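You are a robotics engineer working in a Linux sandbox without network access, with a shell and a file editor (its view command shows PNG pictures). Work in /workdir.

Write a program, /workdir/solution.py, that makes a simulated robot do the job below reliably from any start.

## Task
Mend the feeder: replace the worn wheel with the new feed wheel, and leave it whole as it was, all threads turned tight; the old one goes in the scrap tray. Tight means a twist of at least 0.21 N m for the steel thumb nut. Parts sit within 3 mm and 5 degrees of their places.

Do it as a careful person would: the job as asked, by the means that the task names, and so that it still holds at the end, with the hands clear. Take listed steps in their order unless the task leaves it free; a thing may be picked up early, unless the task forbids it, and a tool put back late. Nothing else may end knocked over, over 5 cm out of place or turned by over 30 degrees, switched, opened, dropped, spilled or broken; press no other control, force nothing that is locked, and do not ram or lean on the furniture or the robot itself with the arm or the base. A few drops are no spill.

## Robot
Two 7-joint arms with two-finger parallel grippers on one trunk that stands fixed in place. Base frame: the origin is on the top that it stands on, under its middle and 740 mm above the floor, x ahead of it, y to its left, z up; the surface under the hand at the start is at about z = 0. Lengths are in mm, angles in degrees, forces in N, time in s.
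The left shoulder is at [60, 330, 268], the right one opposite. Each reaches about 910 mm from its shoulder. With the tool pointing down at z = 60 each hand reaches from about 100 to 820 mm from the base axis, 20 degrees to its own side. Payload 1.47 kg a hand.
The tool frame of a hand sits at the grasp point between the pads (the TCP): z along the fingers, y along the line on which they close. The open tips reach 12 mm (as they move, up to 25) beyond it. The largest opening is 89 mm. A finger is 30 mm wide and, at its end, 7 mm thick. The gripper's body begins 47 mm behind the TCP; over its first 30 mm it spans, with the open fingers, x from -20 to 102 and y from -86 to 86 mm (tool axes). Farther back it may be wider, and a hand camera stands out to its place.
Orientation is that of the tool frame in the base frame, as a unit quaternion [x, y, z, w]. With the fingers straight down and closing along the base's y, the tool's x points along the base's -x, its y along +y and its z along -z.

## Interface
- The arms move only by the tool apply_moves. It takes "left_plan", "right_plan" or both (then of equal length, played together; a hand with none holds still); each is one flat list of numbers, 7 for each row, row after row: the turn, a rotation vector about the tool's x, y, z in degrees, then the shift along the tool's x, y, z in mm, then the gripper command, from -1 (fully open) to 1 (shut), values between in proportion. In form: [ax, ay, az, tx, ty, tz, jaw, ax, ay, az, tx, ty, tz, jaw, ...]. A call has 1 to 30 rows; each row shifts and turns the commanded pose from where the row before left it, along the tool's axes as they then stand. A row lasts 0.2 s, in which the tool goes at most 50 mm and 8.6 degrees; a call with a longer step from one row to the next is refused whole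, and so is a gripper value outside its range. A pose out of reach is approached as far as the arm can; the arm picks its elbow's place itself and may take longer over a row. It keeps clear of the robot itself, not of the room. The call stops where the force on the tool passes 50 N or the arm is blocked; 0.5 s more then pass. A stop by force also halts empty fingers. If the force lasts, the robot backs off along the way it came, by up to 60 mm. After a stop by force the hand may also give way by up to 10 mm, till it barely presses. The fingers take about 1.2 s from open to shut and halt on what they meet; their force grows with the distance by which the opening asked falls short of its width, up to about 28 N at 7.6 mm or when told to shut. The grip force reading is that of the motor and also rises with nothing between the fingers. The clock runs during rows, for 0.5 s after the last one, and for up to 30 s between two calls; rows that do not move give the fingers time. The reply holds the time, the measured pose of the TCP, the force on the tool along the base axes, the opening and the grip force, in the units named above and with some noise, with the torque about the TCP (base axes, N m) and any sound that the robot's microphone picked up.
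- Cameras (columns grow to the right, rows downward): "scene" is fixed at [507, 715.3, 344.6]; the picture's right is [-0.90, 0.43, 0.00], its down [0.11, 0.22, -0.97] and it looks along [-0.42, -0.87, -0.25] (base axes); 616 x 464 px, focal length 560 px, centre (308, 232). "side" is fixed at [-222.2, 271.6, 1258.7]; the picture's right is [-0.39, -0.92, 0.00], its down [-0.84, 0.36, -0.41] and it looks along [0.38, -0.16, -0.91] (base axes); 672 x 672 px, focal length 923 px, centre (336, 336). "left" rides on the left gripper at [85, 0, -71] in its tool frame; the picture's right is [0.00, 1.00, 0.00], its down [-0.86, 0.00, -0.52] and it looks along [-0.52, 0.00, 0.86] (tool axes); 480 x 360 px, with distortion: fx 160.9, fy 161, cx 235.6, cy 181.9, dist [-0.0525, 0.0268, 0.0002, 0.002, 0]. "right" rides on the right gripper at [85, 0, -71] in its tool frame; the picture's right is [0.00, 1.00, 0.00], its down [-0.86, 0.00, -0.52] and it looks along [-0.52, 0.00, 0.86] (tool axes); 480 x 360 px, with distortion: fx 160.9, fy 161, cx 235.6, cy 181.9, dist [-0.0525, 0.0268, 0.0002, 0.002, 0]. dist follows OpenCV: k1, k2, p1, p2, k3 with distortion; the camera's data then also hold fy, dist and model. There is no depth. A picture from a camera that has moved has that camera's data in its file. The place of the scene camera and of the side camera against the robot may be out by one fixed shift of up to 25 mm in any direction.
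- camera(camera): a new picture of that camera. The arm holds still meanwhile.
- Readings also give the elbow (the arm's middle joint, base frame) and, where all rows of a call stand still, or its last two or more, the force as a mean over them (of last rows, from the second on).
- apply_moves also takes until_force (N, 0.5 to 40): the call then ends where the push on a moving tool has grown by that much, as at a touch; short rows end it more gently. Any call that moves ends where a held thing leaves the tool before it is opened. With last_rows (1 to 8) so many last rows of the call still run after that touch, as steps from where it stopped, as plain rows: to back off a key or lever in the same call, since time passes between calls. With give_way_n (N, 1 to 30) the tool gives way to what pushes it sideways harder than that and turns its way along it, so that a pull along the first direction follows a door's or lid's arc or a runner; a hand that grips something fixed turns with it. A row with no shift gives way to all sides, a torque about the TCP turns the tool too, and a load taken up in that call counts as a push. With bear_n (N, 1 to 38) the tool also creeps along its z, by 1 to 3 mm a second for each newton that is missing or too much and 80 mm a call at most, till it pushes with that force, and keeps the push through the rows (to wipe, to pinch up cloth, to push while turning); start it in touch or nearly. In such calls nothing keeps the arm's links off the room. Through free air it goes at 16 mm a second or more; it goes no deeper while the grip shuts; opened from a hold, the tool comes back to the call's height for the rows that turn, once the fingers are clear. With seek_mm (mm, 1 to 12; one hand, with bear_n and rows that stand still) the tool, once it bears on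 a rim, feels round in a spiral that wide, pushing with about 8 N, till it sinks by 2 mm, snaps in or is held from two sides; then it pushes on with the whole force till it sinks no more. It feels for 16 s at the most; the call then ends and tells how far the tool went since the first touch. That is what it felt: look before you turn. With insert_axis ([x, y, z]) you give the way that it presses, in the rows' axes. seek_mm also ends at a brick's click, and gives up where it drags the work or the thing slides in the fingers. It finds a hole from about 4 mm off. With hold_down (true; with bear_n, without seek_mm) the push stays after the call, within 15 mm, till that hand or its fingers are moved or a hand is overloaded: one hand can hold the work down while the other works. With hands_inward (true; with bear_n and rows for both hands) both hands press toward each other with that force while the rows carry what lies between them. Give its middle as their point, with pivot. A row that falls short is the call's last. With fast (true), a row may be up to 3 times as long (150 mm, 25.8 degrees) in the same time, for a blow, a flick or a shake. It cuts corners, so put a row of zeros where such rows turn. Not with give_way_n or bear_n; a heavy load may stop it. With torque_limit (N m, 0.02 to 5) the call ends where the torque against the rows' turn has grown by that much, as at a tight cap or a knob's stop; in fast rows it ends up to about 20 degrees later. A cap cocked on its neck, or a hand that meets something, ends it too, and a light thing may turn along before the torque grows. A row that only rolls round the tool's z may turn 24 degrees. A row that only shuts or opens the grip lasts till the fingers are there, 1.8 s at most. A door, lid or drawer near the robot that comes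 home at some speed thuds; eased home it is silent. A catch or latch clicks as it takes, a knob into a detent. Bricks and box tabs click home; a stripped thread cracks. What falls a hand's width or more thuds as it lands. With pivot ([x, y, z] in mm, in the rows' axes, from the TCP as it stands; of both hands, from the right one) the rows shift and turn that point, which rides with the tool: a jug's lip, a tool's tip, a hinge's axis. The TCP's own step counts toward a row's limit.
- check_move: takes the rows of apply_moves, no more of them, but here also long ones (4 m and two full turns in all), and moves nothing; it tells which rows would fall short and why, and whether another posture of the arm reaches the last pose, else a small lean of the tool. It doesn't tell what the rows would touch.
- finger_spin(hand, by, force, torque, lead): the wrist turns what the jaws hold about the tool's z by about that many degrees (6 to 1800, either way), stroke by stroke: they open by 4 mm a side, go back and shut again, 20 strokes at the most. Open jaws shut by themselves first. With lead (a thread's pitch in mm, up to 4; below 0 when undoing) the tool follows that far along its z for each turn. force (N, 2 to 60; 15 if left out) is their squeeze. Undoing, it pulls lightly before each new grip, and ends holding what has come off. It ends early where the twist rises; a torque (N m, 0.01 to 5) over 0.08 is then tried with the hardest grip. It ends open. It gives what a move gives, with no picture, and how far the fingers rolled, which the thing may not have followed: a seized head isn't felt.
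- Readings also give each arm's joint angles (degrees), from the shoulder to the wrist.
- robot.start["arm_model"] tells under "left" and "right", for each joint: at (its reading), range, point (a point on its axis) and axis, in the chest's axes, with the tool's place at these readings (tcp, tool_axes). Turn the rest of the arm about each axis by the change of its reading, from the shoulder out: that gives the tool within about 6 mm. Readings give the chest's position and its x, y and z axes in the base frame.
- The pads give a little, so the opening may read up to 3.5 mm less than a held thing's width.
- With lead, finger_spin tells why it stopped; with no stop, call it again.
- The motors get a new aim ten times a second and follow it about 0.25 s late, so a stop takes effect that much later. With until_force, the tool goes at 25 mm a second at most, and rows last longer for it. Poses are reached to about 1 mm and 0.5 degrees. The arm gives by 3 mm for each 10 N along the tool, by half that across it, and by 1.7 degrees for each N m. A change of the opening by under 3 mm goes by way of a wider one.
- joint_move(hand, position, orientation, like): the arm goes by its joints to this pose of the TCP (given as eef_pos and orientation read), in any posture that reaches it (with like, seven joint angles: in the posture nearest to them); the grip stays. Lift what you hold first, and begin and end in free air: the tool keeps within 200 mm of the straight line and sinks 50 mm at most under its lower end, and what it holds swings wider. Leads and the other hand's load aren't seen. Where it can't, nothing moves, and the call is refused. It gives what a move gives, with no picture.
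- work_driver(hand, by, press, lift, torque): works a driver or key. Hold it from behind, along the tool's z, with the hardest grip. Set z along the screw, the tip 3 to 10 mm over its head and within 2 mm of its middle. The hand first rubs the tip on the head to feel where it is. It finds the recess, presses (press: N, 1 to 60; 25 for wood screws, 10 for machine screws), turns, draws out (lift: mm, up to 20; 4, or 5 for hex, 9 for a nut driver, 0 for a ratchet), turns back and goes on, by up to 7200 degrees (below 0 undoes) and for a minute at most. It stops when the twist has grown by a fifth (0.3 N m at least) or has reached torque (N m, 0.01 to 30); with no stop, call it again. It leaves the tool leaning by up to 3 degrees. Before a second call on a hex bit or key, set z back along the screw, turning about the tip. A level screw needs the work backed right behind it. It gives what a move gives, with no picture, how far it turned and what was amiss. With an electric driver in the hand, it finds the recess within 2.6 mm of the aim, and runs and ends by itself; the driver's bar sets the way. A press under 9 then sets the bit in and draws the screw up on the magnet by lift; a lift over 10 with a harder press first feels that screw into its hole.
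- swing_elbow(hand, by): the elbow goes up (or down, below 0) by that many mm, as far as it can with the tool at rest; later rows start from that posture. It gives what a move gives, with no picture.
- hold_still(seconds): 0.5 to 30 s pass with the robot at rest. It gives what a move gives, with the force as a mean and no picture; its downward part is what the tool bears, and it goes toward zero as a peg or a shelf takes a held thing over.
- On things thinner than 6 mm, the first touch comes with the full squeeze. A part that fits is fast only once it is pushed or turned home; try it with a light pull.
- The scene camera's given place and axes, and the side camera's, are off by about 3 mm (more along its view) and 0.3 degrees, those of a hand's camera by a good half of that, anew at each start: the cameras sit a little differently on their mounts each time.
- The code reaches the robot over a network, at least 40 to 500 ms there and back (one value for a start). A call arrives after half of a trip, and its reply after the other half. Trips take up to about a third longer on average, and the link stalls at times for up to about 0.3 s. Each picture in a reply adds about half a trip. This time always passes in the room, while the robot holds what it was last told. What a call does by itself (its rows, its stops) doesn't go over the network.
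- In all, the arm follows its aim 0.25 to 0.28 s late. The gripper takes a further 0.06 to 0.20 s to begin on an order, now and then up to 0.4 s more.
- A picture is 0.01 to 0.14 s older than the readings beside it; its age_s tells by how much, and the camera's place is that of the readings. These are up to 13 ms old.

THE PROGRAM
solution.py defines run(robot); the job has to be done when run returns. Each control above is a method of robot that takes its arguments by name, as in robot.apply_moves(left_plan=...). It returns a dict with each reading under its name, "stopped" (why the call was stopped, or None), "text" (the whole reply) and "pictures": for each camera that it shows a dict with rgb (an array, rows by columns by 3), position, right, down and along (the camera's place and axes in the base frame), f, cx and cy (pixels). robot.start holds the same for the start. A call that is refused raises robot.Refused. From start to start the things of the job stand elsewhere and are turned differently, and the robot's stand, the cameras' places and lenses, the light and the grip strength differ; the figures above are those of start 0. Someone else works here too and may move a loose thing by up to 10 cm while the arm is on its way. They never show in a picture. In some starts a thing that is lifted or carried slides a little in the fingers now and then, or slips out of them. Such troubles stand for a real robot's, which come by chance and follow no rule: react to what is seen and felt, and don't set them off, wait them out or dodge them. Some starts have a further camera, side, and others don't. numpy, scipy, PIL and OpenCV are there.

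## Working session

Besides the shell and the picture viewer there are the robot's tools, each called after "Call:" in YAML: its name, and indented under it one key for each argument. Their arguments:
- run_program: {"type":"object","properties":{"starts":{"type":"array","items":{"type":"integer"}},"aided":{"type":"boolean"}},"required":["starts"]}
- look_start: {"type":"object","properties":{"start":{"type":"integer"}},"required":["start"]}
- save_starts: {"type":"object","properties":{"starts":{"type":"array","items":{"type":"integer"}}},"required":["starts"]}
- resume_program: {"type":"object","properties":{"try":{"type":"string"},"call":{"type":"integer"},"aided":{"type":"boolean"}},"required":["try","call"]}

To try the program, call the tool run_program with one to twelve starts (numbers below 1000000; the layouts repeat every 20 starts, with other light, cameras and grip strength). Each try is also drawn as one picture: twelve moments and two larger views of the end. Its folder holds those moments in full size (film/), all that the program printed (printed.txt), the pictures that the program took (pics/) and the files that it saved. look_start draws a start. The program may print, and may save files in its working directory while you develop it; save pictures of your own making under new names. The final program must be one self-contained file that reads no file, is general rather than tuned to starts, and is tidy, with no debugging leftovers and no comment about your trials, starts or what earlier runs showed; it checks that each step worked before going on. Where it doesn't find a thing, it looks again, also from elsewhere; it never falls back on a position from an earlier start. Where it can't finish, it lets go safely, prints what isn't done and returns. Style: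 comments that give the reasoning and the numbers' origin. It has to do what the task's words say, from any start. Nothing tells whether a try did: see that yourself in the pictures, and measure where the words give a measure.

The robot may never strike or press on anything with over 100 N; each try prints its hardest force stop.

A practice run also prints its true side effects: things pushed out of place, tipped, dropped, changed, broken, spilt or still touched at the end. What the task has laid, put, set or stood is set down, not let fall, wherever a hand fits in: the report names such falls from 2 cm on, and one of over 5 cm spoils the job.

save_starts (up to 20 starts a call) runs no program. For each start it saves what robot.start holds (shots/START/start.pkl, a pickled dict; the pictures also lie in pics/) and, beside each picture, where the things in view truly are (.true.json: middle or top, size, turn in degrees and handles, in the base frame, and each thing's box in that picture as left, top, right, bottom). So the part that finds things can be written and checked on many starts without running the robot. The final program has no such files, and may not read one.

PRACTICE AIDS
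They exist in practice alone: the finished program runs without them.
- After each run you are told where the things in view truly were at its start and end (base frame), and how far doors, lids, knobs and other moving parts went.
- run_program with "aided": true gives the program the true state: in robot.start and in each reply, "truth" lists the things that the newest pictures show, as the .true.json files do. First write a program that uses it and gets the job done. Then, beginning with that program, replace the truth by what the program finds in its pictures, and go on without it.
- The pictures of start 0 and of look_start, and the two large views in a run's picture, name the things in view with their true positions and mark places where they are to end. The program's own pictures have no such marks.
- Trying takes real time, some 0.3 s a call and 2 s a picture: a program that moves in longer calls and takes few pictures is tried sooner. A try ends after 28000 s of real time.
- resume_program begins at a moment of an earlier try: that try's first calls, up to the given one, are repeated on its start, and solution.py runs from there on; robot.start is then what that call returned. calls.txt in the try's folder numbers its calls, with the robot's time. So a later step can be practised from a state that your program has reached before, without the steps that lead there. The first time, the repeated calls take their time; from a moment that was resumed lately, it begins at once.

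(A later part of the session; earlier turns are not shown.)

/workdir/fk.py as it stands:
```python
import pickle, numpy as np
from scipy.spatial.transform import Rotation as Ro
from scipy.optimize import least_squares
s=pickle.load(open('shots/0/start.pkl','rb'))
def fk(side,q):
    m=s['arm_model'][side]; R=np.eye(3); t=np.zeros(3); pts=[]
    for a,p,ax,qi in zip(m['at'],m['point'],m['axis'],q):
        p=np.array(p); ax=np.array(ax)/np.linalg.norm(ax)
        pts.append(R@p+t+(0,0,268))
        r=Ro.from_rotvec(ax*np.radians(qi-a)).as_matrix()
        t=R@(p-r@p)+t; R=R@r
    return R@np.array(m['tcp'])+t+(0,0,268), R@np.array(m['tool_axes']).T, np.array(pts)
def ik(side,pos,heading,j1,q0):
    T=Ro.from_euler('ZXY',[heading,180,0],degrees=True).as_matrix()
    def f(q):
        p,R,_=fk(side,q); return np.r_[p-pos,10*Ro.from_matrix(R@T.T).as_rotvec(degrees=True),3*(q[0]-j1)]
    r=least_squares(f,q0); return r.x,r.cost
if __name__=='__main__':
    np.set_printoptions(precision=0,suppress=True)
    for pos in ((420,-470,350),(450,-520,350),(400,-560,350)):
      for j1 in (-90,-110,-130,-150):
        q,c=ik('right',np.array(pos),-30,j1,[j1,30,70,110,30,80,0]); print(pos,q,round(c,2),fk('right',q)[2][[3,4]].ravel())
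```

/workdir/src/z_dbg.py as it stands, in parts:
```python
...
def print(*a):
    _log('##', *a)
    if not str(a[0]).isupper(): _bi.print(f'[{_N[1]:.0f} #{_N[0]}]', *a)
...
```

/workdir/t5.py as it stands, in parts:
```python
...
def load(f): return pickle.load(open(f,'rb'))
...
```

View /workdir/v/walls.png

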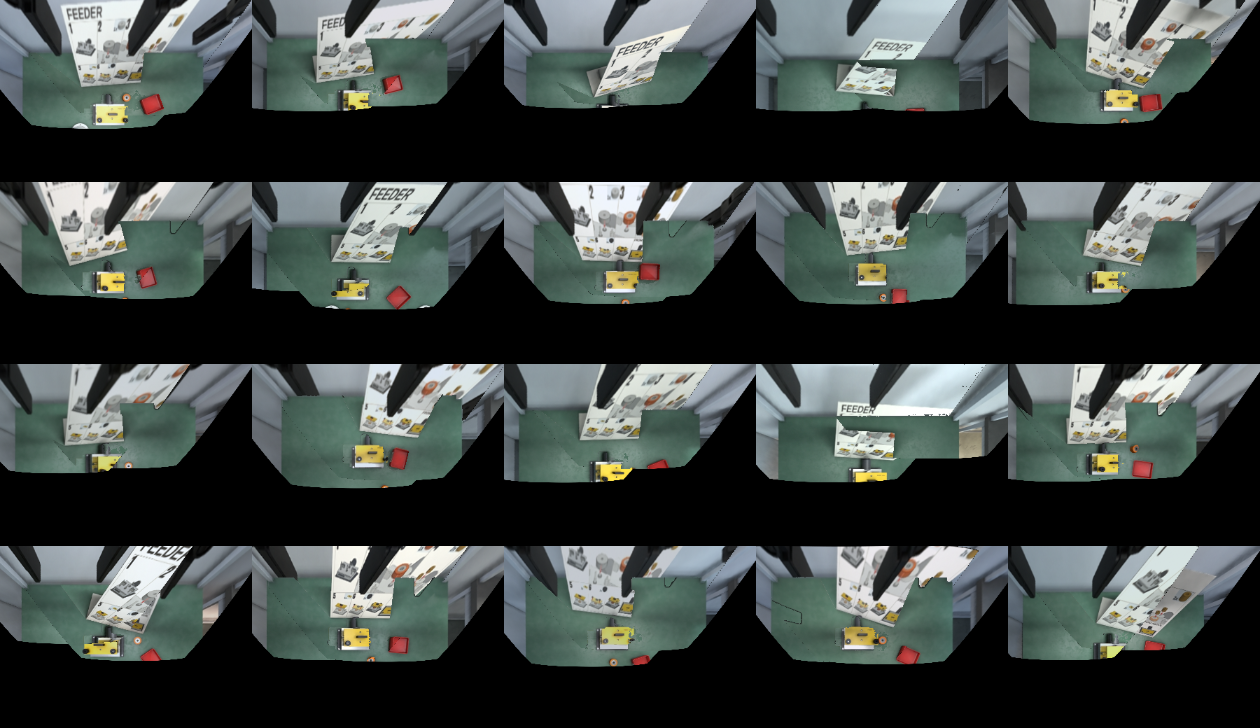

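```bash
cd /workdir; cat > fk4.py <<'EOF'
from fk import *
import fk as F
np.set_printoptions(precision=0,suppress=True,linewidth=200)
for pos in ((330,-520,350),(300,-560,350),(350,-480,350)):
  for j1 in (60,75,90,100):
        q,c=ik('right',np.array(pos),-70,j1,[j1,-55,-70,120,-40,100,30]); print(pos,q,round(c,2),F.fk('right',q)[2][[2,3,4]].ravel())
for n in range(20):
    t=pickle.load(open(f'shots/{n}/start.pkl','rb')); print(n,t['right_joint angles'],t['left_joint angles'])
EOF
python3 fk4.py
```

```text
(330, -520, 350) [ 60. -69. -45. 118. -46. 114.  87.] 0.0 [ -77. -567.  374.  -38. -573.  409.  257. -542.  597.]
(330, -520, 350) [ 75. -82. -40. 116. -54. 128.  98.] 0.0 [ -15. -610.  311.   19. -613.  350.  263. -556.  597.]
(330, -520, 350) [ 90. -92. -32. 114. -60. 142. 108.] 0.0 [  60. -623.  258.   88. -624.  302.  270. -567.  597.]
(330, -520, 350) [100. -97. -25. 112. -62. 151. 115.] 0.0 [ 111. -616.  232.  134. -618.  279.  276. -574.  597.]
(300, -560, 350) [ 60. -76. -43. 117. -51. 122.  84.] 0.0 [ -82. -576.  339.  -47. -586.  376.  226. -579.  597.]
(300, -560, 350) [ 75. -88. -36. 115. -58. 136.  95.] 0.0 [ -16. -613.  279.   14. -619.  322.  231. -592.  597.]
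(300, -560, 350) [ 90. -96. -26. 112. -62. 150. 105.] 0.0 [  60. -621.  235.   83. -626.  282.  237. -603.  597.]
(300, -560, 350) [ 100. -100.  -19.  111.  -64.  159.  112.] 0.0 [ 110. -614.  216.  129. -620.  265.  243. -611.  597.]
(350, -480, 350) [ 60. -63. -45. 120. -42. 108.  89.] 0.0 [ -70. -555.  403.  -29. -559.  436.  278. -505.  597.]
(350, -480, 350) [ 75. -76. -43. 118. -50. 121. 101.] 0.0 [ -13. -604.  341.   23. -604.  378.  285. -519.  597.]
(350, -480, 350) [ 90. -87. -36. 116. -56. 135. 111.] 0.0 [  60. -623.  282.   91. -621.  324.  293. -530.  597.]
(350, -480, 350) [100. -93. -30. 114. -60. 144. 118.] 0.0 [ 111. -618.  250.  137. -616.  296.  299. -536.  597.]
0 [37.0, -8.4, 3.7, 111.6, 0.6, 76.8, -139.5] [64.3, -45.8, -25.2, 125.3, -17.9, 97.2, -136.2]
1 [27.3, 5.7, 10.9, 92.2, -1.1, 82.2, -141.8] [-62.6, -16.4, 33.4, 107.4, 9.0, 86.3, 149.2]
2 [30.3, 9.1, 10.5, 91.0, -1.7, 80.0, -139.0] [-57.1, -25.2, 39.1, 121.8, 15.9, 78.7, 156.0]
3 [73.8, -39.9, -50.3, 113.8, -29.6, 93.7, -151.0] [-78.9, -18.0, 45.2, 104.9, 12.6, 88.0, 144.5]
4 [6.5, 17.9, 31.0, 86.3, -9.3, 78.4, -141.8] [66.2, -49.0, -34.4, 122.0, -25.7, 100.3, -143.0]
5 [48.4, -16.0, -10.3, 117.9, -2.9, 77.9, -140.9] [68.7, -51.7, -48.3, 128.6, -35.9, 91.1, -146.9]
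6 [50.0, -6.2, 4.1, 100.8, 0.4, 85.4, -126.0] [-53.0, -13.8, 25.6, 111.4, 6.0, 81.1, 151.0]
7 [42.3, -12.8, -3.7, 119.8, -1.0, 73.0, -141.1] [60.4, -31.9, -23.4, 124.6, -12.3, 85.1, -138.7]
8 [42.4, -13.0, -3.9, 108.2, -0.9, 84.7, -141.4] [61.0, -28.5, -22.8, 118.7, -10.7, 87.9, -139.0]
9 [30.3, 9.9, 10.7, 83.5, -1.8, 86.8, -139.0] [-50.6, -23.4, 11.7, 115.3, 4.6, 87.7, 140.0]
10 [28.0, 8.6, 12.5, 95.6, -1.9, 76.0, -139.1] [-41.5, -17.2, 16.7, 123.3, 5.1, 73.3, 153.0]
11 [48.2, -16.5, -10.4, 120.3, -3.0, 75.9, -141.1] [62.7, -35.3, -24.7, 122.4, -13.9, 90.3, -137.9]
12 [25.4, 6.9, 13.9, 95.1, -1.7, 78.2, -140.4] [-64.0, -25.1, 28.6, 113.0, 11.7, 89.4, 142.2]
13 [107.7, -35.1, -80.9, 90.7, -34.7, 94.6, -154.4] [77.6, -50.6, -44.0, 112.0, -34.0, 106.1, -144.4]
14 [45.3, 4.1, 3.8, 98.8, -0.3, 77.1, -130.9] [-42.3, -22.2, 9.0, 123.9, 3.5, 78.0, 145.4]
15 [35.9, -9.0, 4.4, 114.3, 0.7, 74.6, -140.0] [-91.9, -18.9, 71.9, 109.9, 18.5, 76.8, 154.7]
16 [38.4, -6.7, 3.4, 107.6, 0.4, 79.1, -138.3] [67.1, -48.2, -46.7, 124.2, -33.1, 92.8, -150.0]
17 [27.6, 4.2, 9.5, 98.0, -0.7, 77.8, -142.8] [36.5, -36.5, -19.8, 127.0, -11.6, 87.9, -159.1]
18 [40.9, -0.5, 4.2, 91.8, 0.0, 88.7, -134.9] [72.7, -48.8, -43.1, 132.6, -31.0, 87.6, -137.6]
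19 [29.1, 9.0, 11.7, 94.0, -1.9, 77.2, -138.9] [-47.9, -20.7, 16.9, 124.8, 6.1, 75.1, 146.4]
```

```bash
cd /workdir; cat > tb.py <<'EOF'
import re,sys,collections
t0=0;T=collections.Counter();N=collections.Counter()
for l in open(sys.argv[1]+'/log.txt'):
    m=re.match(r'\d+ \[([\d.]+)\] (\S+)',l)
    if m:
        k=m.group(2); T[k]+=float(m.group(1))-t0; N[k]+=1; t0=float(m.group(1))
for k,v in T.most_common(22): print(round(v),N[k],k)
EOF
python3 tb.py runs/014_start29; sed -n '/unscrew/p' runs/014_start29/log.txt | sed -n '1,22p;48,75p' | cut -c1-200 | sed 's/take_off>unscrew>//'
```

```text
104 38 take_off>unscrew>stroke
95 36 screw_on>stroke
47 56 screw_on>tighten
27 20 take_off>unscrew>stroke>grip>jaws
26 18 screw_on>stroke>jaws
26 18 take_off>unscrew>stroke>jaws
25 31 screw_on>stroke>settle>move
24 18 screw_on>stroke>grip>jaws
23 27 put_on>fetch>pick_up>settle>move
23 27 put_on>lower_onto_pin>settle>move
18 23 take_off>unscrew>stroke>settle>move
18 22 screw_on>start_thread>lower_onto_pin>settle>move
15 2 screw_on>start_thread>seek
15 5 take_off>unscrew>stroke>reach_round>travel>move
14 8 take_off>park>set_down>feel
14 5 put_on>fetch>pick_up>travel>move
14 8 put_on>feel
13 15 screw_on>start_thread>fetch>pick_up>settle>move
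13 4 take_off>park>travel>move
12 15 take_off>lift_off>reach_round>settle>move
11 4 survey>travel>move
11 14 take_off>unscrew>stroke>reach_round>settle>move
17 [33.0] stroke>reach_round>travel>move [262.7, 159.0, 169.8] h207.7 tl [ 0.1 -0.3] F [0.5, -0.8, 0.2] Tz -0.04 w 37.7 g 0.0  
18 [33.8] stroke>reach_round>travel>move [261.1, 158.8, 170.2] h199.9 tl [ 0.1 -0.3] F [0.8, 0.5, 0.0] Tz 0.04 w 37.7 g 0.0  
19 [34.6] stroke>reach_round>travel>move [262.2, 158.4, 152.7] h199.3 tl [-0.2  0.3] F [-1.0, 0.0, -0.5] Tz -0.01 w 37.7 g 0.1  
20 [35.4] stroke>reach_round>settle>move [262.6, 158.0, 142.5] h199.9 tl [ 0.  -0.2] F [0.3, -1.0, 0.5] Tz -0.01 w 37.7 g 0.1  
21 [36.2] stroke>reach_round>settle>move [262.3, 158.3, 142.1] h199.9 tl [-0.2  0.2] F [0.7, -0.2, 0.5] Tz -0.03 w 37.7 g 0.0  
22 [38.6] stroke>reach_round>feel [262.6, 159.0, 117.7] h200.0 tl [-0.2  0.2] F [0.0, -0.5, 0.3] Tz -0.03 w 37.7 g 0.1  
23 [39.4] stroke>reach_round>settle>move [262.5, 158.9, 118.5] h199.5 tl [ 0.5 -0.1] F [-0.3, 0.5, -0.1] Tz 0.04 w 37.7 g 0.2  
24 [40.1] stroke>reach_round>settle>move [262.0, 158.8, 118.0] h199.3 tl [-0.2  0.3] F [-0.3, -0.8, 0.0] Tz 0.0 w 37.7 g 0.0  
25 [40.9] stroke>reach_round>settle>move [262.2, 158.8, 117.4] h199.9 tl [ 0.1 -0.3] F [0.1, 0.0, 0.2] Tz 0.03 w 37.7 g 0.0  
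26 [42.5] stroke>grip>jaws [262.3, 158.6, 117.5] h200.0 tl [ 0.1 -0.3] F [1.1, -0.8, -0.5] Tz 0.02 w 26.1 g 28.2  
27 [45.1] stroke [261.9, 157.9, 118.1] h80.3 tl [-0.  -0.5] F [-0.2, -2.1, 1.2] Tz 0.01 w 26.1 g 27.9  
28 [46.3] stroke>jaws [261.7, 158.7, 118.4] h80.2 tl [-0.3 -0.2] F [0.1, -0.3, 0.6] Tz -0.02 w 36.0 g 0.1  
29 [49.1] stroke [262.0, 158.3, 118.5] h199.3 tl [-0.3 -0.3] F [-0.4, -0.1, 0.0] Tz 0.0 w 36.0 g 0.1  
30 [49.9] stroke>settle>move [262.7, 158.3, 118.5] h200.0 tl [0.4 0.4] F [-0.1, 0.9, -0.9] Tz -0.01 w 36.0 g 0.1  
31 [51.1] stroke>grip>jaws [262.9, 158.4, 119.4] h200.0 tl [0.5 0.1] F [0.1, -0.9, 0.1] Tz 0.0 w 27.7 g 27.5  
32 [53.7] stroke [261.9, 158.7, 119.9] h80.1 tl [ 0.2 -0. ] F [-3.2, -1.3, 0.8] Tz -0.05 w 25.9 g 27.8  
33 [55.3] stroke>jaws [261.9, 158.7, 119.8] h80.3 tl [ 0.2 -0. ] F [-0.6, -0.4, -0.5] Tz -0.04 w 35.8 g 0.2  
34 [58.1] stroke [262.7, 159.0, 119.3] h199.1 tl [ 0.1 -0.1] F [-0.1, 0.3, 0.0] Tz 0.01 w 35.8 g 0.1  
35 [58.9] stroke>settle>move [261.9, 158.8, 119.5] h199.7 tl [0.1 0. ] F [0.0, 0.3, -0.4] Tz -0.01 w 35.8 g 0.0  
36 [60.2] stroke>grip>jaws [262.2, 158.2, 119.5] h200.3 tl [0.1 0.1] F [-0.3, 1.8, 0.5] Tz 0.03 w 27.7 g 27.4  
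37 [62.8] stroke [261.8, 158.2, 120.1] h79.9 tl [0.  0.2] F [0.5, -0.9, -0.2] Tz -0.02 w 27.7 g 27.4  
38 [64.0] stroke>jaws [262.1, 157.8, 121.3] h80.0 tl [0.  0.2] F [-0.1, 0.2, 0.9] Tz -0.02 w 35.1 g 0.1  
64 [109.5] feel [261.8, 157.3, 123.3] h80.3 tl [-0.2  0. ] F [-0.5, 0.2, -0.5] Tz 0.0 w 27.5 g 27.8 STOP row 3 (left hand): the force on the tool changed by as much as was asked; the 
65 [110.7] stroke>jaws [262.6, 158.5, 123.4] h80.2 tl [-0.2  0.4] F [0.3, -0.4, 0.1] Tz -0.02 w 35.7 g 0.0  
66 [113.6] stroke [262.3, 158.7, 123.7] h199.6 tl [-0.   0.1] F [0.2, -0.2, -0.5] Tz 0.01 w 35.7 g 0.1  
67 [114.4] stroke>settle>move [262.3, 158.8, 123.4] h199.8 tl [-0.   0.1] F [-0.2, 0.0, -0.5] Tz 0.0 w 35.7 g 0.0  
68 [115.8] stroke>grip>jaws [262.5, 158.4, 123.5] h199.8 tl [0. 0.] F [1.3, -2.7, 0.3] Tz 0.02 w 26.0 g 28.1  
69 [118.4] stroke [261.8, 157.5, 124.4] h80.1 tl [-0.2  0. ] F [-3.5, -3.1, 0.2] Tz -0.01 w 26.0 g 28.0  
70 [119.5] feel [261.8, 157.6, 124.4] h80.3 tl [-0.1 -0.1] F [0.4, -0.6, 1.0] Tz 0.03 w 26.0 g 28.3 STOP row 3 (left hand): the force on the tool changed by as much as was asked; the 
71 [120.5] stroke>jaws [262.7, 158.8, 124.2] h79.8 tl [-0.1 -0.1] F [-0.7, -0.7, 0.2] Tz 0.0 w 35.9 g 0.1  
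72 [123.3] stroke [262.1, 158.7, 123.9] h199.5 tl [-0.1 -0. ] F [-0.7, 0.6, -0.8] Tz 0.0 w 35.9 g 0.0  
73 [124.1] stroke>settle>move [262.4, 158.4, 124.3] h200.1 tl [0.3 0.1] F [1.0, 0.6, 1.1] Tz 0.03 w 35.9 g 0.2  
74 [125.5] stroke>grip>jaws [262.7, 158.3, 124.7] h200.3 tl [0.2 0.4] F [-0.5, -0.5, -0.4] Tz 0.05 w 27.7 g 27.5  
75 [128.2] stroke [262.3, 158.0, 124.9] h80.3 tl [0. 0.] F [-3.2, -5.6, 0.5] Tz 0.02 w 27.7 g 27.6  
76 [130.0] feel [263.0, 158.1, 131.5] h80.1 tl [0.1 0.1] F [0.0, 0.4, -0.3] Tz 0.0 w 27.7 g 27.9  
86 [147.4] stroke>reach_round>travel>move [262.7, 302.4, 170.2] h232.2 tl [-0.3  0. ] F [0.7, 0.6, -0.2] Tz 0.0 w 37.5 g 0.1  
87 [148.2] stroke>reach_round>travel>move [262.1, 302.9, 153.0] h232.3 tl [-0.2 -0.1] F [-0.5, -0.1, -0.3] Tz 0.03 w 37.5 g 0.0  
88 [149.0] stroke>reach_round>settle>move [262.8, 302.1, 141.8] h232.3 tl [0.2 0.1] F [-0.3, -0.6, -0.3] Tz 0.0 w 37.5 g 0.1  
89 [149.8] stroke>reach_round>settle>move [262.9, 302.1, 141.9] h232.3 tl [0.3 0.2] F [-0.1, -0.8, 0.4] Tz -0.01 w 37.5 g 0.0  
90 [150.6] stroke>reach_round>settle>move [262.7, 303.4, 141.9] h232.3 tl [-0.1 -0.1] F [-0.2, -0.1, -0.3] Tz -0.01 w 37.5 g 0.0  
91 [151.4] stroke>reach_round>settle>move [263.0, 302.5, 141.9] h232.3 tl [-0.1 -0.1] F [0.6, 0.4, 0.9] Tz 0.02 w 37.5 g 0.1  
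92 [152.2] stroke>reach_round>settle>move [262.5, 301.9, 143.0] h232.3 tl [-0.1 -0.1] F [-0.2, 0.1, 0.0] Tz 0.03 w 37.5 g 0.1  
93 [153.0] stroke>reach_round>settle>move [262.3, 302.9, 141.5] h232.3 tl [-0.1 -0.1] F [-0.3, 0.9, 0.1] Tz 0.0 w 37.5 g 0.0  
94 [155.2] stroke>reach_round>feel [262.2, 302.9, 118.4] h232.3 tl [-0.3  0. ] F [0.3, 0.6, -0.8] Tz -0.01 w 37.5 g 0.1  
95 [156.0] stroke>reach_round>settle>move [262.1, 302.8, 118.5] h232.3 tl [0.3 0.2] F [-0.1, 0.3, 0.6] Tz 0.0 w 37.5 g 0.0  
96 [156.8] stroke>reach_round>settle>move [262.3, 302.2, 117.4] h232.3 tl [0.3 0.2] F [-0.2, -0.2, -0.3] Tz 0.01 w 37.5 g 0.0  
97 [157.6] stroke>reach_round>settle>move [262.5, 302.6, 117.8] h232.3 tl [-0.3  0. ] F [-0.6, 1.2, 0.0] Tz 0.04 w 37.5 g 0.2  
98 [159.0] stroke>grip>jaws [262.5, 302.7, 118.1] h232.3 tl [-0.3  0. ] F [-1.6, 1.9, 0.1] Tz 0.05 w 27.5 g 28.1  
99 [161.6] stroke [261.7, 303.1, 118.4] h112.3 tl [-0.2 -0.1] F [-4.7, 3.6, 0.4] Tz -0.01 w 26.1 g 27.6  
100 [163.4] stroke>jaws [261.7, 303.1, 118.5] h112.4 tl [-0.3 -0.1] F [0.1, 0.0, 0.3] Tz -0.03 w 35.8 g 0.0  
```

```bash
cd /workdir; sed -n '/scrap>lift_off>grip/,/screw_on>stroke>grip/p' runs/014_start29/log.txt | grep -v PIC | cut -c1-215 | sed 's/the force on the tool changed.*//; s/put_on>//; s/screw_on>//'
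```

```text
209 [331.9] scrap>lift_off>grip>jaws [270.4, 230.5, 72.8] h0.0 tl [-0.2 -0.2] F [-0.8, -0.4, 0.3] Tz -0.03 w 51.9 g 27.6  
210 [335.3] scrap>lift_off>feel [270.1, 230.9, 124.0] h0.0 tl [-0.3 -0.1] F [-1.4, -0.2, -1.0] Tz 0.01 w 51.9 g 27.4  
212 [336.5] scrap>travel>rise>move [270.1, 231.4, 170.4] h0.0 tl [-0.3 -0.1] F [0.2, -0.3, -0.6] Tz 0.01 w 51.9 g 27.5  
213 [340.1] scrap>travel>move [185.0, -98.3, 168.1] h-22.7 tl [0.2 0.2] F [-0.4, -0.2, -0.8] Tz 0.03 w 51.9 g 27.7  
215 [342.2] scrap>set_down>move [185.5, -98.8, 42.9] h-22.3 tl [ 0.1 -0. ] F [1.1, -0.5, -0.8] Tz -0.02 w 51.9 g 28.0  
216 [344.9] scrap>set_down>feel [185.6, -99.1, 28.9] h-22.1 tl [ 0.1 -0.1] F [0.6, -0.4, 0.9] Tz 0.01 w 51.9 g 27.2 STOP row 11 (left hand): 
217 [346.2] scrap>set_down>feel [185.6, -99.3, 28.9] h-22.1 tl [ 0.1 -0.1] F [0.4, 1.1, 0.2] Tz -0.02 w 51.9 g 27.3 STOP row 4 (left hand): 
218 [347.4] scrap>set_down>jaws [185.6, -99.4, 28.8] h-22.1 tl [ 0.1 -0.1] F [-1.0, 0.8, 0.1] Tz 0.02 w 64.3 g 0.1  
219 [348.9] scrap>set_down>rise>move [185.2, -99.1, 170.0] h-22.1 tl [ 0. -0.] F [0.2, -0.1, 0.2] Tz -0.03 w 64.3 g 0.2  
222 [351.5] fetch>pick_up>travel>move [237.8, 77.0, 170.7] h-63.2 tl [-0.1 -0.1] F [0.1, 0.3, -0.4] Tz 0.0 w 66.7 g 0.1  
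224 [353.0] fetch>pick_up>move [239.6, 77.4, 75.3] h-63.1 tl [-0.1  0.2] F [-1.2, 0.5, 0.0] Tz 0.01 w 66.7 g 0.1  
227 [354.9] fetch>pick_up>travel>rise>move [238.7, 77.7, 169.8] h-63.1 tl [ 0. -0.] F [0.6, -0.1, 0.3] Tz 0.0 w 66.7 g 0.1  
228 [357.2] fetch>pick_up>travel>move [200.4, 74.0, 169.2] h239.2 tl [0.4 0.2] F [-0.5, -0.1, -0.1] Tz 0.0 w 66.7 g 0.1  
231 [360.0] fetch>pick_up>travel>move [149.2, 68.1, 170.3] h-63.5 tl [-0.2 -0.1] F [-0.1, 0.7, -0.3] Tz -0.05 w 66.7 g 0.1  
233 [361.6] fetch>pick_up>move [147.9, 69.1, 74.8] h-63.8 tl [-0.3  0. ] F [0.4, -0.1, 0.7] Tz -0.05 w 66.7 g 0.0  
235 [363.0] fetch>pick_up>settle>move [151.0, 67.6, 45.9] h-63.2 tl [0.2 0.1] F [0.0, -0.5, 0.5] Tz -0.01 w 66.7 g 0.1  
236 [363.8] fetch>pick_up>settle>move [149.8, 67.7, 44.5] h-63.2 tl [0.3 0.1] F [0.3, 0.4, -1.0] Tz 0.0 w 66.7 g 0.2  
237 [365.8] fetch>pick_up>feel [149.1, 66.9, 24.7] h-63.2 tl [0.2 0.1] F [0.9, -0.1, -0.1] Tz -0.02 w 66.7 g 0.1  
238 [366.5] fetch>pick_up>settle>move [150.1, 67.2, 24.8] h-63.8 tl [-0.2 -0.1] F [0.3, 0.2, -0.5] Tz 0.02 w 66.7 g 0.0  
239 [367.3] fetch>pick_up>settle>move [150.1, 67.1, 24.8] h-63.2 tl [-0.2 -0. ] F [0.3, -0.8, 0.5] Tz -0.02 w 66.7 g 0.1  
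240 [368.1] fetch>pick_up>settle>move [148.5, 68.7, 25.2] h-63.3 tl [0.3 0.1] F [0.4, 0.5, 0.5] Tz -0.03 w 66.7 g 0.1  
241 [368.9] fetch>pick_up>settle>move [149.2, 67.2, 25.3] h-63.8 tl [-0.2 -0. ] F [-0.8, 0.7, -0.7] Tz -0.01 w 66.7 g 0.1  
242 [369.8] fetch>pick_up>settle>move [149.2, 67.3, 25.2] h-63.2 tl [-0.2 -0. ] F [-0.7, 0.4, 0.2] Tz 0.03 w 66.7 g 0.0  
243 [370.8] fetch>pick_up>settle>move [150.2, 67.7, 25.2] h-63.2 tl [0.3 0.1] F [0.1, -0.3, 0.2] Tz -0.01 w 66.7 g 0.0  
244 [372.6] fetch>pick_up>grip>jaws [149.9, 68.2, 25.5] h-63.2 tl [0.3 0.1] F [-0.3, -0.7, -0.3] Tz 0.01 w 52.2 g 27.6  
245 [373.4] fetch>pick_up>move [149.9, 68.1, 37.0] h-63.3 tl [-0.1 -0.2] F [0.1, 0.7, -0.6] Tz 0.0 w 52.2 g 27.7  
246 [375.2] travel>rise>move [150.0, 69.9, 170.3] h-63.2 tl [-0.1 -0.2] F [0.5, -1.1, -1.6] Tz -0.01 w 52.2 g 27.5  
247 [377.6] travel>move [270.8, 229.5, 170.6] h0.0 tl [0.2 0.2] F [-0.1, -1.0, -1.8] Tz -0.01 w 52.2 g 27.4  
249 [378.9] lower_onto_pin>settle>move [270.2, 229.3, 125.4] h-0.6 tl [ 0.2 -0.2] F [-0.1, 0.6, -1.6] Tz -0.01 w 52.2 g 27.8  
250 [380.7] lower_onto_pin>feel [270.9, 228.7, 115.6] h-0.6 tl [ 0.2 -0.2] F [-0.1, -0.1, -1.7] Tz -0.03 w 52.2 g 27.2  
251 [381.6] lower_onto_pin>settle>move [270.4, 229.9, 115.1] h-0.6 tl [-0.2  0.1] F [0.0, 0.1, -1.0] Tz 0.0 w 52.2 g 27.2  
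252 [382.4] lower_onto_pin>settle>move [270.0, 230.1, 114.3] h-0.1 tl [-0.2  0.1] F [0.8, -0.1, -1.0] Tz 0.02 w 52.2 g 27.1  
253 [383.3] lower_onto_pin>settle>move [269.9, 229.2, 115.8] h-0.6 tl [ 0.5 -0.3] F [0.3, 0.2, -1.4] Tz 0.0 w 52.2 g 27.4  
254 [384.1] lower_onto_pin>settle>move [269.9, 230.0, 115.2] h-0.6 tl [-0.2  0.1] F [0.6, 0.3, -2.3] Tz -0.01 w 52.2 g 27.4  
255 [384.9] lower_onto_pin>settle>move [269.8, 230.0, 114.7] h-0.1 tl [-0.2  0.1] F [-0.4, 0.1, -1.2] Tz -0.02 w 52.2 g 27.3  
256 [385.7] lower_onto_pin>settle>move [269.9, 229.1, 115.3] h-0.7 tl [0.3 0.2] F [0.0, 1.0, -1.7] Tz 0.01 w 52.2 g 26.9  
257 [389.4] feel [270.2, 229.3, 89.9] h-0.6 tl [ 0.3 -0.2] F [-0.3, -0.2, -0.4] Tz -0.01 w 52.2 g 28.1 STOP row 15 (left hand): 
258 [390.6] feel [270.5, 229.3, 89.8] h-0.6 tl [ 0.3 -0.2] F [0.0, 0.1, -1.2] Tz -0.02 w 52.2 g 27.2 STOP row 3 (left hand): 
259 [395.1] seek [271.4, 230.4, 73.5] h-0.6 tl [0.5 0.2] F [-0.9, -0.2, 0.4] Tz -0.02 w 52.2 g 27.0 STOP row 3 (left hand): it sank and bears again, or is held from two sides; the commanded pose is now the me
260 [396.3] feel [271.4, 230.4, 73.5] h-0.6 tl [0.5 0.2] F [0.1, 0.4, 0.1] Tz 0.01 w 52.2 g 27.4 STOP row 3 (left hand): 
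261 [397.5] jaws [271.4, 230.4, 73.4] h-0.6 tl [0.5 0.2] F [-1.4, 1.2, 0.0] Tz 0.03 w 66.4 g 0.1  
262 [398.6] rise>move [270.8, 230.9, 169.4] h-0.5 tl [ 0.5 -0.1] F [-0.4, 0.9, -0.5] Tz -0.02 w 66.4 g 0.0  
## CHECK feed wheel [ 0.3   0.31  1.   -0.    0.    0.  ] 0.8
265 [402.4] fetch>pick_up>travel>move [340.7, 57.5, 169.7] h-74.9 tl [-0.3  0. ] F [-0.6, 0.4, 0.9] Tz 0.04 w 35.2 g 0.0  
267 [403.9] fetch>pick_up>move [341.0, 56.7, 79.6] h-74.8 tl [0.1 0.3] F [0.1, 0.2, 0.5] Tz 0.0 w 35.6 g 0.1  
269 [404.9] fetch>pick_up>settle>move [340.0, 57.7, 48.9] h-74.9 tl [ 0.  -0.3] F [0.9, 0.1, 0.1] Tz 0.02 w 35.6 g 0.0  
270 [405.7] fetch>pick_up>settle>move [339.1, 56.5, 49.5] h-74.9 tl [-0.   0.2] F [-0.8, 0.1, -0.1] Tz 0.0 w 35.6 g 0.1  
271 [406.6] fetch>pick_up>settle>move [339.1, 56.5, 49.5] h-74.9 tl [-0.   0.2] F [0.3, -0.4, 0.1] Tz 0.02 w 35.6 g 0.2  
272 [407.3] fetch>pick_up>settle>move [340.1, 57.8, 48.5] h-74.9 tl [ 0.1 -0.4] F [0.2, -0.2, 0.0] Tz 0.0 w 35.2 g 0.1  
273 [408.1] fetch>pick_up>settle>move [339.1, 56.7, 49.5] h-74.9 tl [-0.   0.2] F [-0.7, 0.4, -0.4] Tz -0.02 w 35.4 g 0.0  
274 [408.9] fetch>pick_up>settle>move [340.1, 57.1, 48.3] h-74.9 tl [-0.   0.2] F [0.3, 0.2, 0.2] Tz 0.01 w 35.1 g 0.0  
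275 [410.9] fetch>pick_up>feel [339.7, 57.5, 28.5] h-74.9 tl [-0.   0.2] F [-0.3, -0.2, -0.1] Tz 0.0 w 35.1 g 0.0  
276 [411.7] fetch>pick_up>settle>move [339.9, 57.4, 28.9] h-74.9 tl [-0.   0.2] F [-0.4, 0.3, 0.3] Tz 0.01 w 35.1 g 0.1  
277 [412.5] fetch>pick_up>settle>move [338.9, 57.2, 29.9] h-74.9 tl [ 0.1 -0.4] F [-0.6, 0.3, -0.2] Tz 0.02 w 35.5 g 0.0  
278 [413.3] fetch>pick_up>settle>move [338.7, 57.6, 28.5] h-74.9 tl [-0.   0.2] F [0.5, -0.1, -0.1] Tz -0.02 w 35.4 g 0.1  
279 [414.1] fetch>pick_up>settle>move [340.1, 56.7, 29.7] h-74.9 tl [-0.   0.2] F [0.1, 0.0, -1.3] Tz 0.02 w 35.8 g 0.1  
280 [414.9] fetch>pick_up>settle>move [340.3, 56.6, 28.7] h-74.9 tl [ 0.1 -0.4] F [0.5, 0.1, 0.0] Tz 0.03 w 35.0 g 0.0  
281 [415.7] fetch>pick_up>settle>move [338.9, 57.4, 28.5] h-74.9 tl [0.  0.3] F [0.0, -0.4, -0.8] Tz 0.02 w 35.6 g 0.1  
282 [417.3] fetch>pick_up>grip>jaws [339.0, 57.4, 28.6] h-74.9 tl [0.1 0.1] F [-0.1, -0.3, 0.1] Tz 0.0 w 21.1 g 27.9  
283 [418.1] fetch>pick_up>move [339.2, 57.5, 40.8] h-74.8 tl [-0.4 -0.1] F [0.6, -1.2, -0.5] Tz -0.03 w 21.1 g 28.2  
284 [419.9] travel>rise>move [340.2, 57.6, 170.1] h-74.9 tl [0.2 0. ] F [0.0, 0.8, -0.1] Tz -0.02 w 21.1 g 27.6  
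285 [422.7] travel>move [270.1, 230.1, 170.5] h-0.3 tl [-0.1  0.3] F [-0.4, -0.3, -0.8] Tz 0.02 w 21.1 g 27.6  
286 [423.7] lower_onto_pin>settle>move [269.8, 230.2, 128.0] h0.0 tl [-0.1 -0.3] F [-0.3, 0.5, -0.9] Tz 0.03 w 20.4 g 28.2  
287 [424.5] lower_onto_pin>settle>move [269.9, 230.5, 129.1] h0.1 tl [0.3 0.3] F [0.6, 0.3, -0.7] Tz 0.0 w 20.4 g 28.2  
288 [426.3] lower_onto_pin>feel [270.6, 230.3, 118.8] h0.0 tl [0.3 0.3] F [-0.2, -1.1, -0.8] Tz 0.0 w 20.4 g 28.1  
289 [427.1] lower_onto_pin>settle>move [270.4, 231.5, 118.2] h0.0 tl [-0.1 -0.5] F [-0.4, -0.3, -0.6] Tz 0.0 w 20.4 g 27.8  
290 [427.9] lower_onto_pin>settle>move [269.7, 230.2, 118.2] h-0.0 tl [-0.2  0.2] F [-0.8, -0.2, -0.4] Tz 0.0 w 20.4 g 27.3  
291 [428.7] lower_onto_pin>settle>move [269.4, 230.2, 119.1] h-0.5 tl [0.3 0.3] F [0.1, -0.3, 0.5] Tz -0.02 w 20.4 g 28.4  
292 [429.5] lower_onto_pin>settle>move [270.8, 230.5, 118.7] h0.0 tl [-0.1 -0.3] F [0.4, -0.6, -0.4] Tz 0.01 w 20.4 g 27.9  
293 [430.3] lower_onto_pin>settle>move [269.6, 230.3, 118.5] h-0.0 tl [-0.2  0.2] F [0.7, 0.2, -1.5] Tz 0.01 w 20.4 g 28.0  
294 [431.1] lower_onto_pin>settle>move [269.8, 230.5, 118.4] h0.0 tl [-0.1 -0.3] F [0.9, 0.2, 0.0] Tz -0.01 w 20.4 g 27.6  
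295 [432.3] feel [269.8, 230.8, 115.9] h0.0 tl [-0.1 -0.3] F [-1.1, -0.9, 0.1] Tz 0.03 w 20.4 g 28.1 STOP row 3 (left hand): 
296 [433.7] feel [269.4, 230.7, 115.4] h0.0 tl [-0.1 -0.3] F [-0.9, -0.3, 0.0] Tz 0.02 w 20.4 g 28.0 STOP row 4 (left hand): 
297 [437.7] seek [268.4, 230.6, 94.8] h-0.1 tl [ 0.2 -0.3] F [-0.2, 0.0, 0.8] Tz -0.01 w 20.4 g 27.2 STOP row 3 (left hand): it sank and bears again, or is held from two sides; the commanded pose is now the m
298 [438.8] feel [268.4, 230.6, 94.8] h-0.1 tl [ 0.1 -0.3] F [0.4, 0.7, 0.4] Tz -0.01 w 20.4 g 28.1 STOP row 3 (left hand): 
299 [440.0] jaws [268.3, 230.6, 94.6] h-0.1 tl [ 0.2 -0.3] F [-0.2, 0.0, -0.4] Tz 0.04 w 35.4 g 0.1  
300 [441.0] rise>move [267.9, 230.1, 170.1] h0.0 tl [0.5 0. ] F [1.2, 0.1, 0.1] Tz -0.01 w 35.4 g 0.0  
## CHECK collar [ 0.03  0.01  4.55 -0.   -0.   -0.  ] 0.31
303 [443.7] fetch>pick_up>travel>move [202.5, 509.1, 170.9] h50.8 tl [ 0.1 -0.5] F [-0.4, 0.4, -0.7] Tz 0.0 w 29.7 g 0.1  
305 [445.1] fetch>pick_up>move [201.7, 507.8, 83.2] h50.7 tl [-0.6  0.2] F [-0.6, -0.2, 0.5] Tz -0.02 w 29.7 g 0.0  
307 [446.4] fetch>pick_up>settle>move [203.0, 507.6, 53.2] h50.7 tl [0. 0.] F [1.1, -0.1, 0.0] Tz -0.03 w 29.7 g 0.1  
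308 [448.4] fetch>pick_up>feel [202.9, 508.0, 32.3] h50.7 tl [0.1 0. ] F [-0.3, -0.1, 0.1] Tz 0.03 w 29.7 g 0.1  
309 [449.1] fetch>pick_up>settle>move [203.0, 507.8, 33.2] h50.7 tl [0.1 0. ] F [-0.4, -0.3, -0.5] Tz -0.01 w 29.7 g 0.1  
310 [449.9] fetch>pick_up>settle>move [203.1, 506.7, 32.9] h50.7 tl [0.1 0. ] F [0.3, -0.1, 0.2] Tz -0.03 w 29.7 g 0.1  
311 [450.7] fetch>pick_up>settle>move [202.8, 507.9, 33.0] h50.7 tl [0.1 0. ] F [0.0, -0.4, 0.1] Tz 0.0 w 29.7 g 0.0  
312 [451.6] fetch>pick_up>settle>move [202.0, 507.4, 32.7] h50.7 tl [0.1 0. ] F [-0.9, 0.3, 0.7] Tz -0.03 w 29.7 g 0.1  
313 [452.4] fetch>pick_up>settle>move [203.1, 507.4, 34.0] h50.7 tl [-0.3 -0.1] F [0.0, 0.7, 0.2] Tz -0.02 w 29.7 g 0.2  
314 [453.2] fetch>pick_up>settle>move [202.6, 507.2, 32.6] h50.7 tl [ 0.  -0.1] F [-0.8, -0.2, 0.0] Tz -0.01 w 29.7 g 0.0  
315 [454.6] fetch>pick_up>grip>jaws [202.7, 507.2, 32.6] h50.4 tl [0.1 0. ] F [0.9, 0.3, -1.0] Tz 0.02 w 12.2 g 28.1  
316 [455.4] fetch>pick_up>move [203.1, 507.7, 44.5] h50.4 tl [0.1 0. ] F [0.0, -0.4, -2.5] Tz 0.01 w 12.2 g 28.2  
317 [457.2] travel>rise>move [202.4, 507.4, 170.1] h50.4 tl [ 0.  -0.1] F [0.6, -0.5, -1.9] Tz -0.01 w 12.2 g 27.9  
318 [462.0] travel>move [297.7, 231.0, 168.8] h269.8 tl [-0.2  0.3] F [-0.6, 0.0, -2.0] Tz -0.01 w 12.2 g 26.9  
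320 [463.3] lower_onto_pin>settle>move [295.0, 230.2, 142.0] h-89.7 tl [ 0.2 -0.2] F [-0.3, -0.5, -2.5] Tz -0.03 w 12.2 g 27.9  
321 [464.1] lower_onto_pin>settle>move [295.9, 229.5, 142.8] h-89.7 tl [ 0.2 -0.2] F [-0.3, 0.0, -2.1] Tz 0.01 w 12.2 g 27.4  
322 [464.9] lower_onto_pin>settle>move [296.2, 229.5, 141.6] h269.8 tl [-0.6  0.1] F [-0.9, -0.1, -2.6] Tz -0.01 w 12.2 g 28.5  
323 [465.7] lower_onto_pin>settle>move [295.2, 229.0, 142.3] h-89.8 tl [-0.   0.3] F [0.2, -0.6, -3.2] Tz 0.0 w 12.2 g 27.7  
324 [466.5] lower_onto_pin>settle>move [295.1, 229.2, 142.4] h-89.7 tl [ 0.1 -0.2] F [1.0, 0.4, -2.4] Tz -0.01 w 12.2 g 28.4  
325 [467.3] lower_onto_pin>settle>move [295.7, 230.5, 141.5] h-89.7 tl [ 0.1 -0.2] F [0.2, -0.3, -1.8] Tz -0.03 w 12.2 g 28.0  
326 [468.9] lower_onto_pin>feel [295.1, 230.4, 131.9] h-89.7 tl [ 0.1 -0.2] F [-0.1, 0.5, -2.5] Tz 0.0 w 12.2 g 28.3  
327 [469.7] lower_onto_pin>settle>move [295.2, 229.2, 132.4] h269.7 tl [0.  0.3] F [-0.4, 0.0, -2.5] Tz -0.02 w 12.2 g 28.0  
328 [470.5] lower_onto_pin>settle>move [296.3, 229.8, 132.7] h-89.7 tl [ 0.1 -0.2] F [0.5, 0.5, -3.6] Tz -0.01 w 12.2 g 28.2  
329 [471.2] lower_onto_pin>settle>move [295.9, 229.8, 132.2] h-89.8 tl [-0.   0.3] F [-0.6, -0.1, -2.0] Tz -0.01 w 12.2 g 28.1  
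330 [472.1] lower_onto_pin>settle>move [295.9, 229.9, 132.6] h269.8 tl [ 0.1 -0.2] F [-0.4, -0.2, -3.3] Tz -0.05 w 12.2 g 27.7  
331 [472.8] lower_onto_pin>settle>move [294.7, 229.3, 131.6] h-89.8 tl [-0.   0.3] F [0.0, -0.4, -2.6] Tz -0.02 w 12.2 g 28.4  
332 [473.6] lower_onto_pin>settle>move [295.6, 230.0, 131.8] h-89.7 tl [ 0.1 -0.2] F [-0.1, -0.2, -2.0] Tz -0.02 w 12.2 g 28.2  
333 [476.3] feel [295.2, 229.3, 116.7] h-89.8 tl [ 0.1 -0.2] F [-0.5, -0.5, -2.4] Tz 0.01 w 12.2 g 27.9 STOP row 10 (left hand): 
334 [477.4] feel [295.4, 229.2, 116.9] h-89.8 tl [ 0.1 -0.2] F [0.2, -0.9, -2.7] Tz 0.02 w 12.2 g 28.4 STOP row 3 (left hand): 
335 [478.6] jaws [295.4, 229.2, 116.8] h-89.8 tl [ 0.1 -0.2] F [0.0, -0.5, -0.6] Tz 0.02 w 29.9 g 0.0  
336 [479.6] rise>move [295.8, 229.7, 169.5] h-89.8 tl [-0.1 -0.4] F [0.5, 0.2, -0.2] Tz -0.02 w 29.9 g 0.1  
## CHECK cover [-0.37 -0.86 -0.6   0.24  0.06  0.76] 0.8
339 [483.7] start_thread>fetch>pick_up>travel>move [401.4, 400.9, 170.7] h6.3 tl [-0.3 -0.1] F [0.1, 0.0, -0.2] Tz 0.01 w 37.4 g 0.1  
341 [485.2] start_thread>fetch>pick_up>move [399.7, 401.0, 78.3] h6.1 tl [-0.4  0.3] F [-0.5, -0.1, 0.9] Tz 0.01 w 37.4 g 0.1  
343 [486.9] start_thread>fetch>pick_up>settle>move [403.1, 400.4, 48.2] h6.2 tl [0. 0.] F [-0.4, -0.8, 0.4] Tz 0.0 w 37.4 g 0.0  
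344 [487.6] start_thread>fetch>pick_up>settle>move [401.1, 400.6, 49.7] h6.2 tl [0.1 0. ] F [0.2, -0.6, 1.1] Tz -0.03 w 37.4 g 0.0  
345 [488.4] start_thread>fetch>pick_up>settle>move [402.2, 400.9, 49.4] h6.2 tl [0.1 0. ] F [-0.4, 0.4, -0.3] Tz -0.01 w 37.4 g 0.1  
346 [489.2] start_thread>fetch>pick_up>settle>move [402.0, 401.0, 48.3] h6.2 tl [0.1 0. ] F [-0.2, 0.9, -0.6] Tz 0.0 w 37.4 g 0.0  
347 [490.0] start_thread>fetch>pick_up>settle>move [400.9, 400.8, 49.5] h6.2 tl [0.1 0. ] F [0.0, 0.3, 0.0] Tz -0.04 w 37.4 g 0.1  
348 [490.8] start_thread>fetch>pick_up>settle>move [402.0, 401.1, 48.1] h6.7 tl [-0.3 -0.1] F [-0.5, -0.6, 0.3] Tz -0.01 w 37.4 g 0.1  
349 [492.8] start_thread>fetch>pick_up>feel [402.4, 400.8, 29.5] h6.5 tl [-0.2 -0.1] F [0.3, 0.1, 0.3] Tz 0.03 w 37.4 g 0.1  
350 [493.6] start_thread>fetch>pick_up>settle>move [401.5, 401.0, 29.9] h6.0 tl [-0.2 -0. ] F [0.3, 0.6, 1.4] Tz 0.01 w 37.4 g 0.1  
351 [494.4] start_thread>fetch>pick_up>settle>move [401.5, 400.7, 28.9] h6.5 tl [0.3 0. ] F [0.1, 0.4, -0.3] Tz 0.0 w 37.4 g 0.1  
352 [495.8] start_thread>fetch>pick_up>grip>jaws [401.5, 400.7, 29.0] h6.5 tl [0.3 0. ] F [0.0, -0.3, 0.6] Tz 0.03 w 27.9 g 28.1  
353 [496.9] start_thread>fetch>pick_up>move [402.2, 401.1, 41.3] h6.7 tl [0.3 0. ] F [0.0, 0.8, -1.5] Tz -0.01 w 27.9 g 27.9  
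354 [498.7] start_thread>travel>rise>move [400.6, 400.1, 169.1] h6.5 tl [0.3 0. ] F [0.0, 0.3, -0.7] Tz -0.02 w 27.9 g 27.6  
355 [501.8] start_thread>travel>move [261.5, 158.6, 170.8] h79.3 tl [-0.1  0.2] F [0.4, -0.9, 0.0] Tz 0.01 w 27.9 g 27.6  
356 [502.8] start_thread>lower_onto_pin>settle>move [263.2, 158.4, 139.1] h79.7 tl [ 0.2 -0. ] F [0.0, -1.1, -0.3] Tz 0.01 w 27.9 g 28.3  
357 [503.6] start_thread>lower_onto_pin>settle>move [263.1, 158.4, 138.9] h80.2 tl [-0.2 -0.1] F [0.9, -0.3, -0.9] Tz -0.02 w 27.9 g 28.2  
358 [504.4] start_thread>lower_onto_pin>settle>move [262.0, 158.0, 138.7] h79.4 tl [-0.1 -0.1] F [0.3, 0.2, -0.4] Tz 0.03 w 27.9 g 27.7  
359 [505.2] start_thread>lower_onto_pin>settle>move [262.0, 157.9, 138.7] h79.4 tl [-0.1 -0.1] F [0.1, -0.7, -0.1] Tz 0.01 w 27.9 g 27.8  
360 [506.0] start_thread>lower_onto_pin>settle>move [261.4, 159.1, 139.3] h80.0 tl [0.4 0. ] F [0.2, -0.3, 0.1] Tz 0.01 w 27.9 g 28.6  
361 [506.8] start_thread>lower_onto_pin>settle>move [262.9, 158.1, 139.1] h80.0 tl [-0.2  0.4] F [-0.6, 0.6, -0.7] Tz -0.02 w 27.9 g 27.7  
362 [508.6] start_thread>lower_onto_pin>feel [262.7, 158.2, 129.2] h80.0 tl [-0.2  0.4] F [-0.4, 0.7, -0.5] Tz -0.01 w 27.9 g 27.7  
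363 [509.4] start_thread>lower_onto_pin>settle>move [262.8, 158.3, 129.1] h79.4 tl [-0.1 -0.1] F [-0.9, -0.5, 0.6] Tz 0.01 w 27.9 g 27.7  
364 [510.2] start_thread>lower_onto_pin>settle>move [261.8, 157.8, 129.2] h79.4 tl [-0.  -0.2] F [-0.2, -0.7, -0.3] Tz -0.02 w 27.9 g 28.1  
365 [511.0] start_thread>lower_onto_pin>settle>move [262.2, 159.4, 128.6] h80.0 tl [-0.1 -0.1] F [0.6, -0.2, 0.5] Tz -0.05 w 27.9 g 27.9  
366 [511.8] start_thread>lower_onto_pin>settle>move [262.3, 158.3, 129.6] h79.5 tl [0.4 0. ] F [-0.9, 0.4, 0.0] Tz -0.02 w 27.9 g 27.8  
367 [513.3] start_thread>feel [261.9, 158.8, 125.7] h79.7 tl [ 0.2 -0. ] F [1.0, -0.3, -0.5] Tz 0.0 w 27.9 g 27.9 STOP row 4 (left hand): 
368 [514.4] start_thread>feel [261.9, 158.8, 125.7] h79.7 tl [ 0.2 -0. ] F [-0.6, -1.3, -0.4] Tz 0.03 w 27.9 g 27.6 STOP row 3 (left hand): 
369 [525.5] start_thread>seek [262.5, 159.2, 123.7] h79.4 tl [-0.7 -0.6] F [-0.5, 0.6, 1.9] Tz -0.03 w 27.6 g 27.9 STOP row 3 (left hand): it sank and bears again, or is held from two sides; the commanded p
370 [528.5] start_thread [261.6, 157.9, 122.7] h198.9 tl [-0.8 -0.6] F [-3.8, -4.1, 3.1] Tz 0.04 w 27.6 g 27.7  
371 [529.6] start_thread>feel [261.6, 157.9, 122.7] h198.9 tl [-0.9 -0.6] F [-3.0, -4.1, 0.7] Tz -0.04 w 27.6 g 27.4 STOP row 2 (left hand): 
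372 [531.0] stroke>jaws [261.6, 157.9, 122.6] h198.8 tl [-1.  -0.5] F [-0.2, -0.1, 0.1] Tz -0.01 w 35.5 g 0.0  
373 [533.8] stroke [262.4, 159.8, 122.4] h80.8 tl [-0.8 -0.5] F [-0.6, 0.0, 0.4] Tz 0.01 w 35.5 g 0.0  
374 [534.6] stroke>settle>move [261.5, 157.8, 123.8] h79.5 tl [ 0.1 -0.2] F [-0.5, 0.2, 0.7] Tz -0.01 w 35.5 g 0.0  
375 [535.4] stroke>settle>move [262.7, 158.6, 124.1] h79.4 tl [0.  0.3] F [0.2, -0.7, -0.8] Tz 0.01 w 35.5 g 0.1  
376 [536.8] stroke>grip>jaws [262.2, 158.7, 123.9] h79.5 tl [-0.1  0.3] F [-3.3, 0.5, 0.8] Tz -0.04 w 25.8 g 28.1  
```

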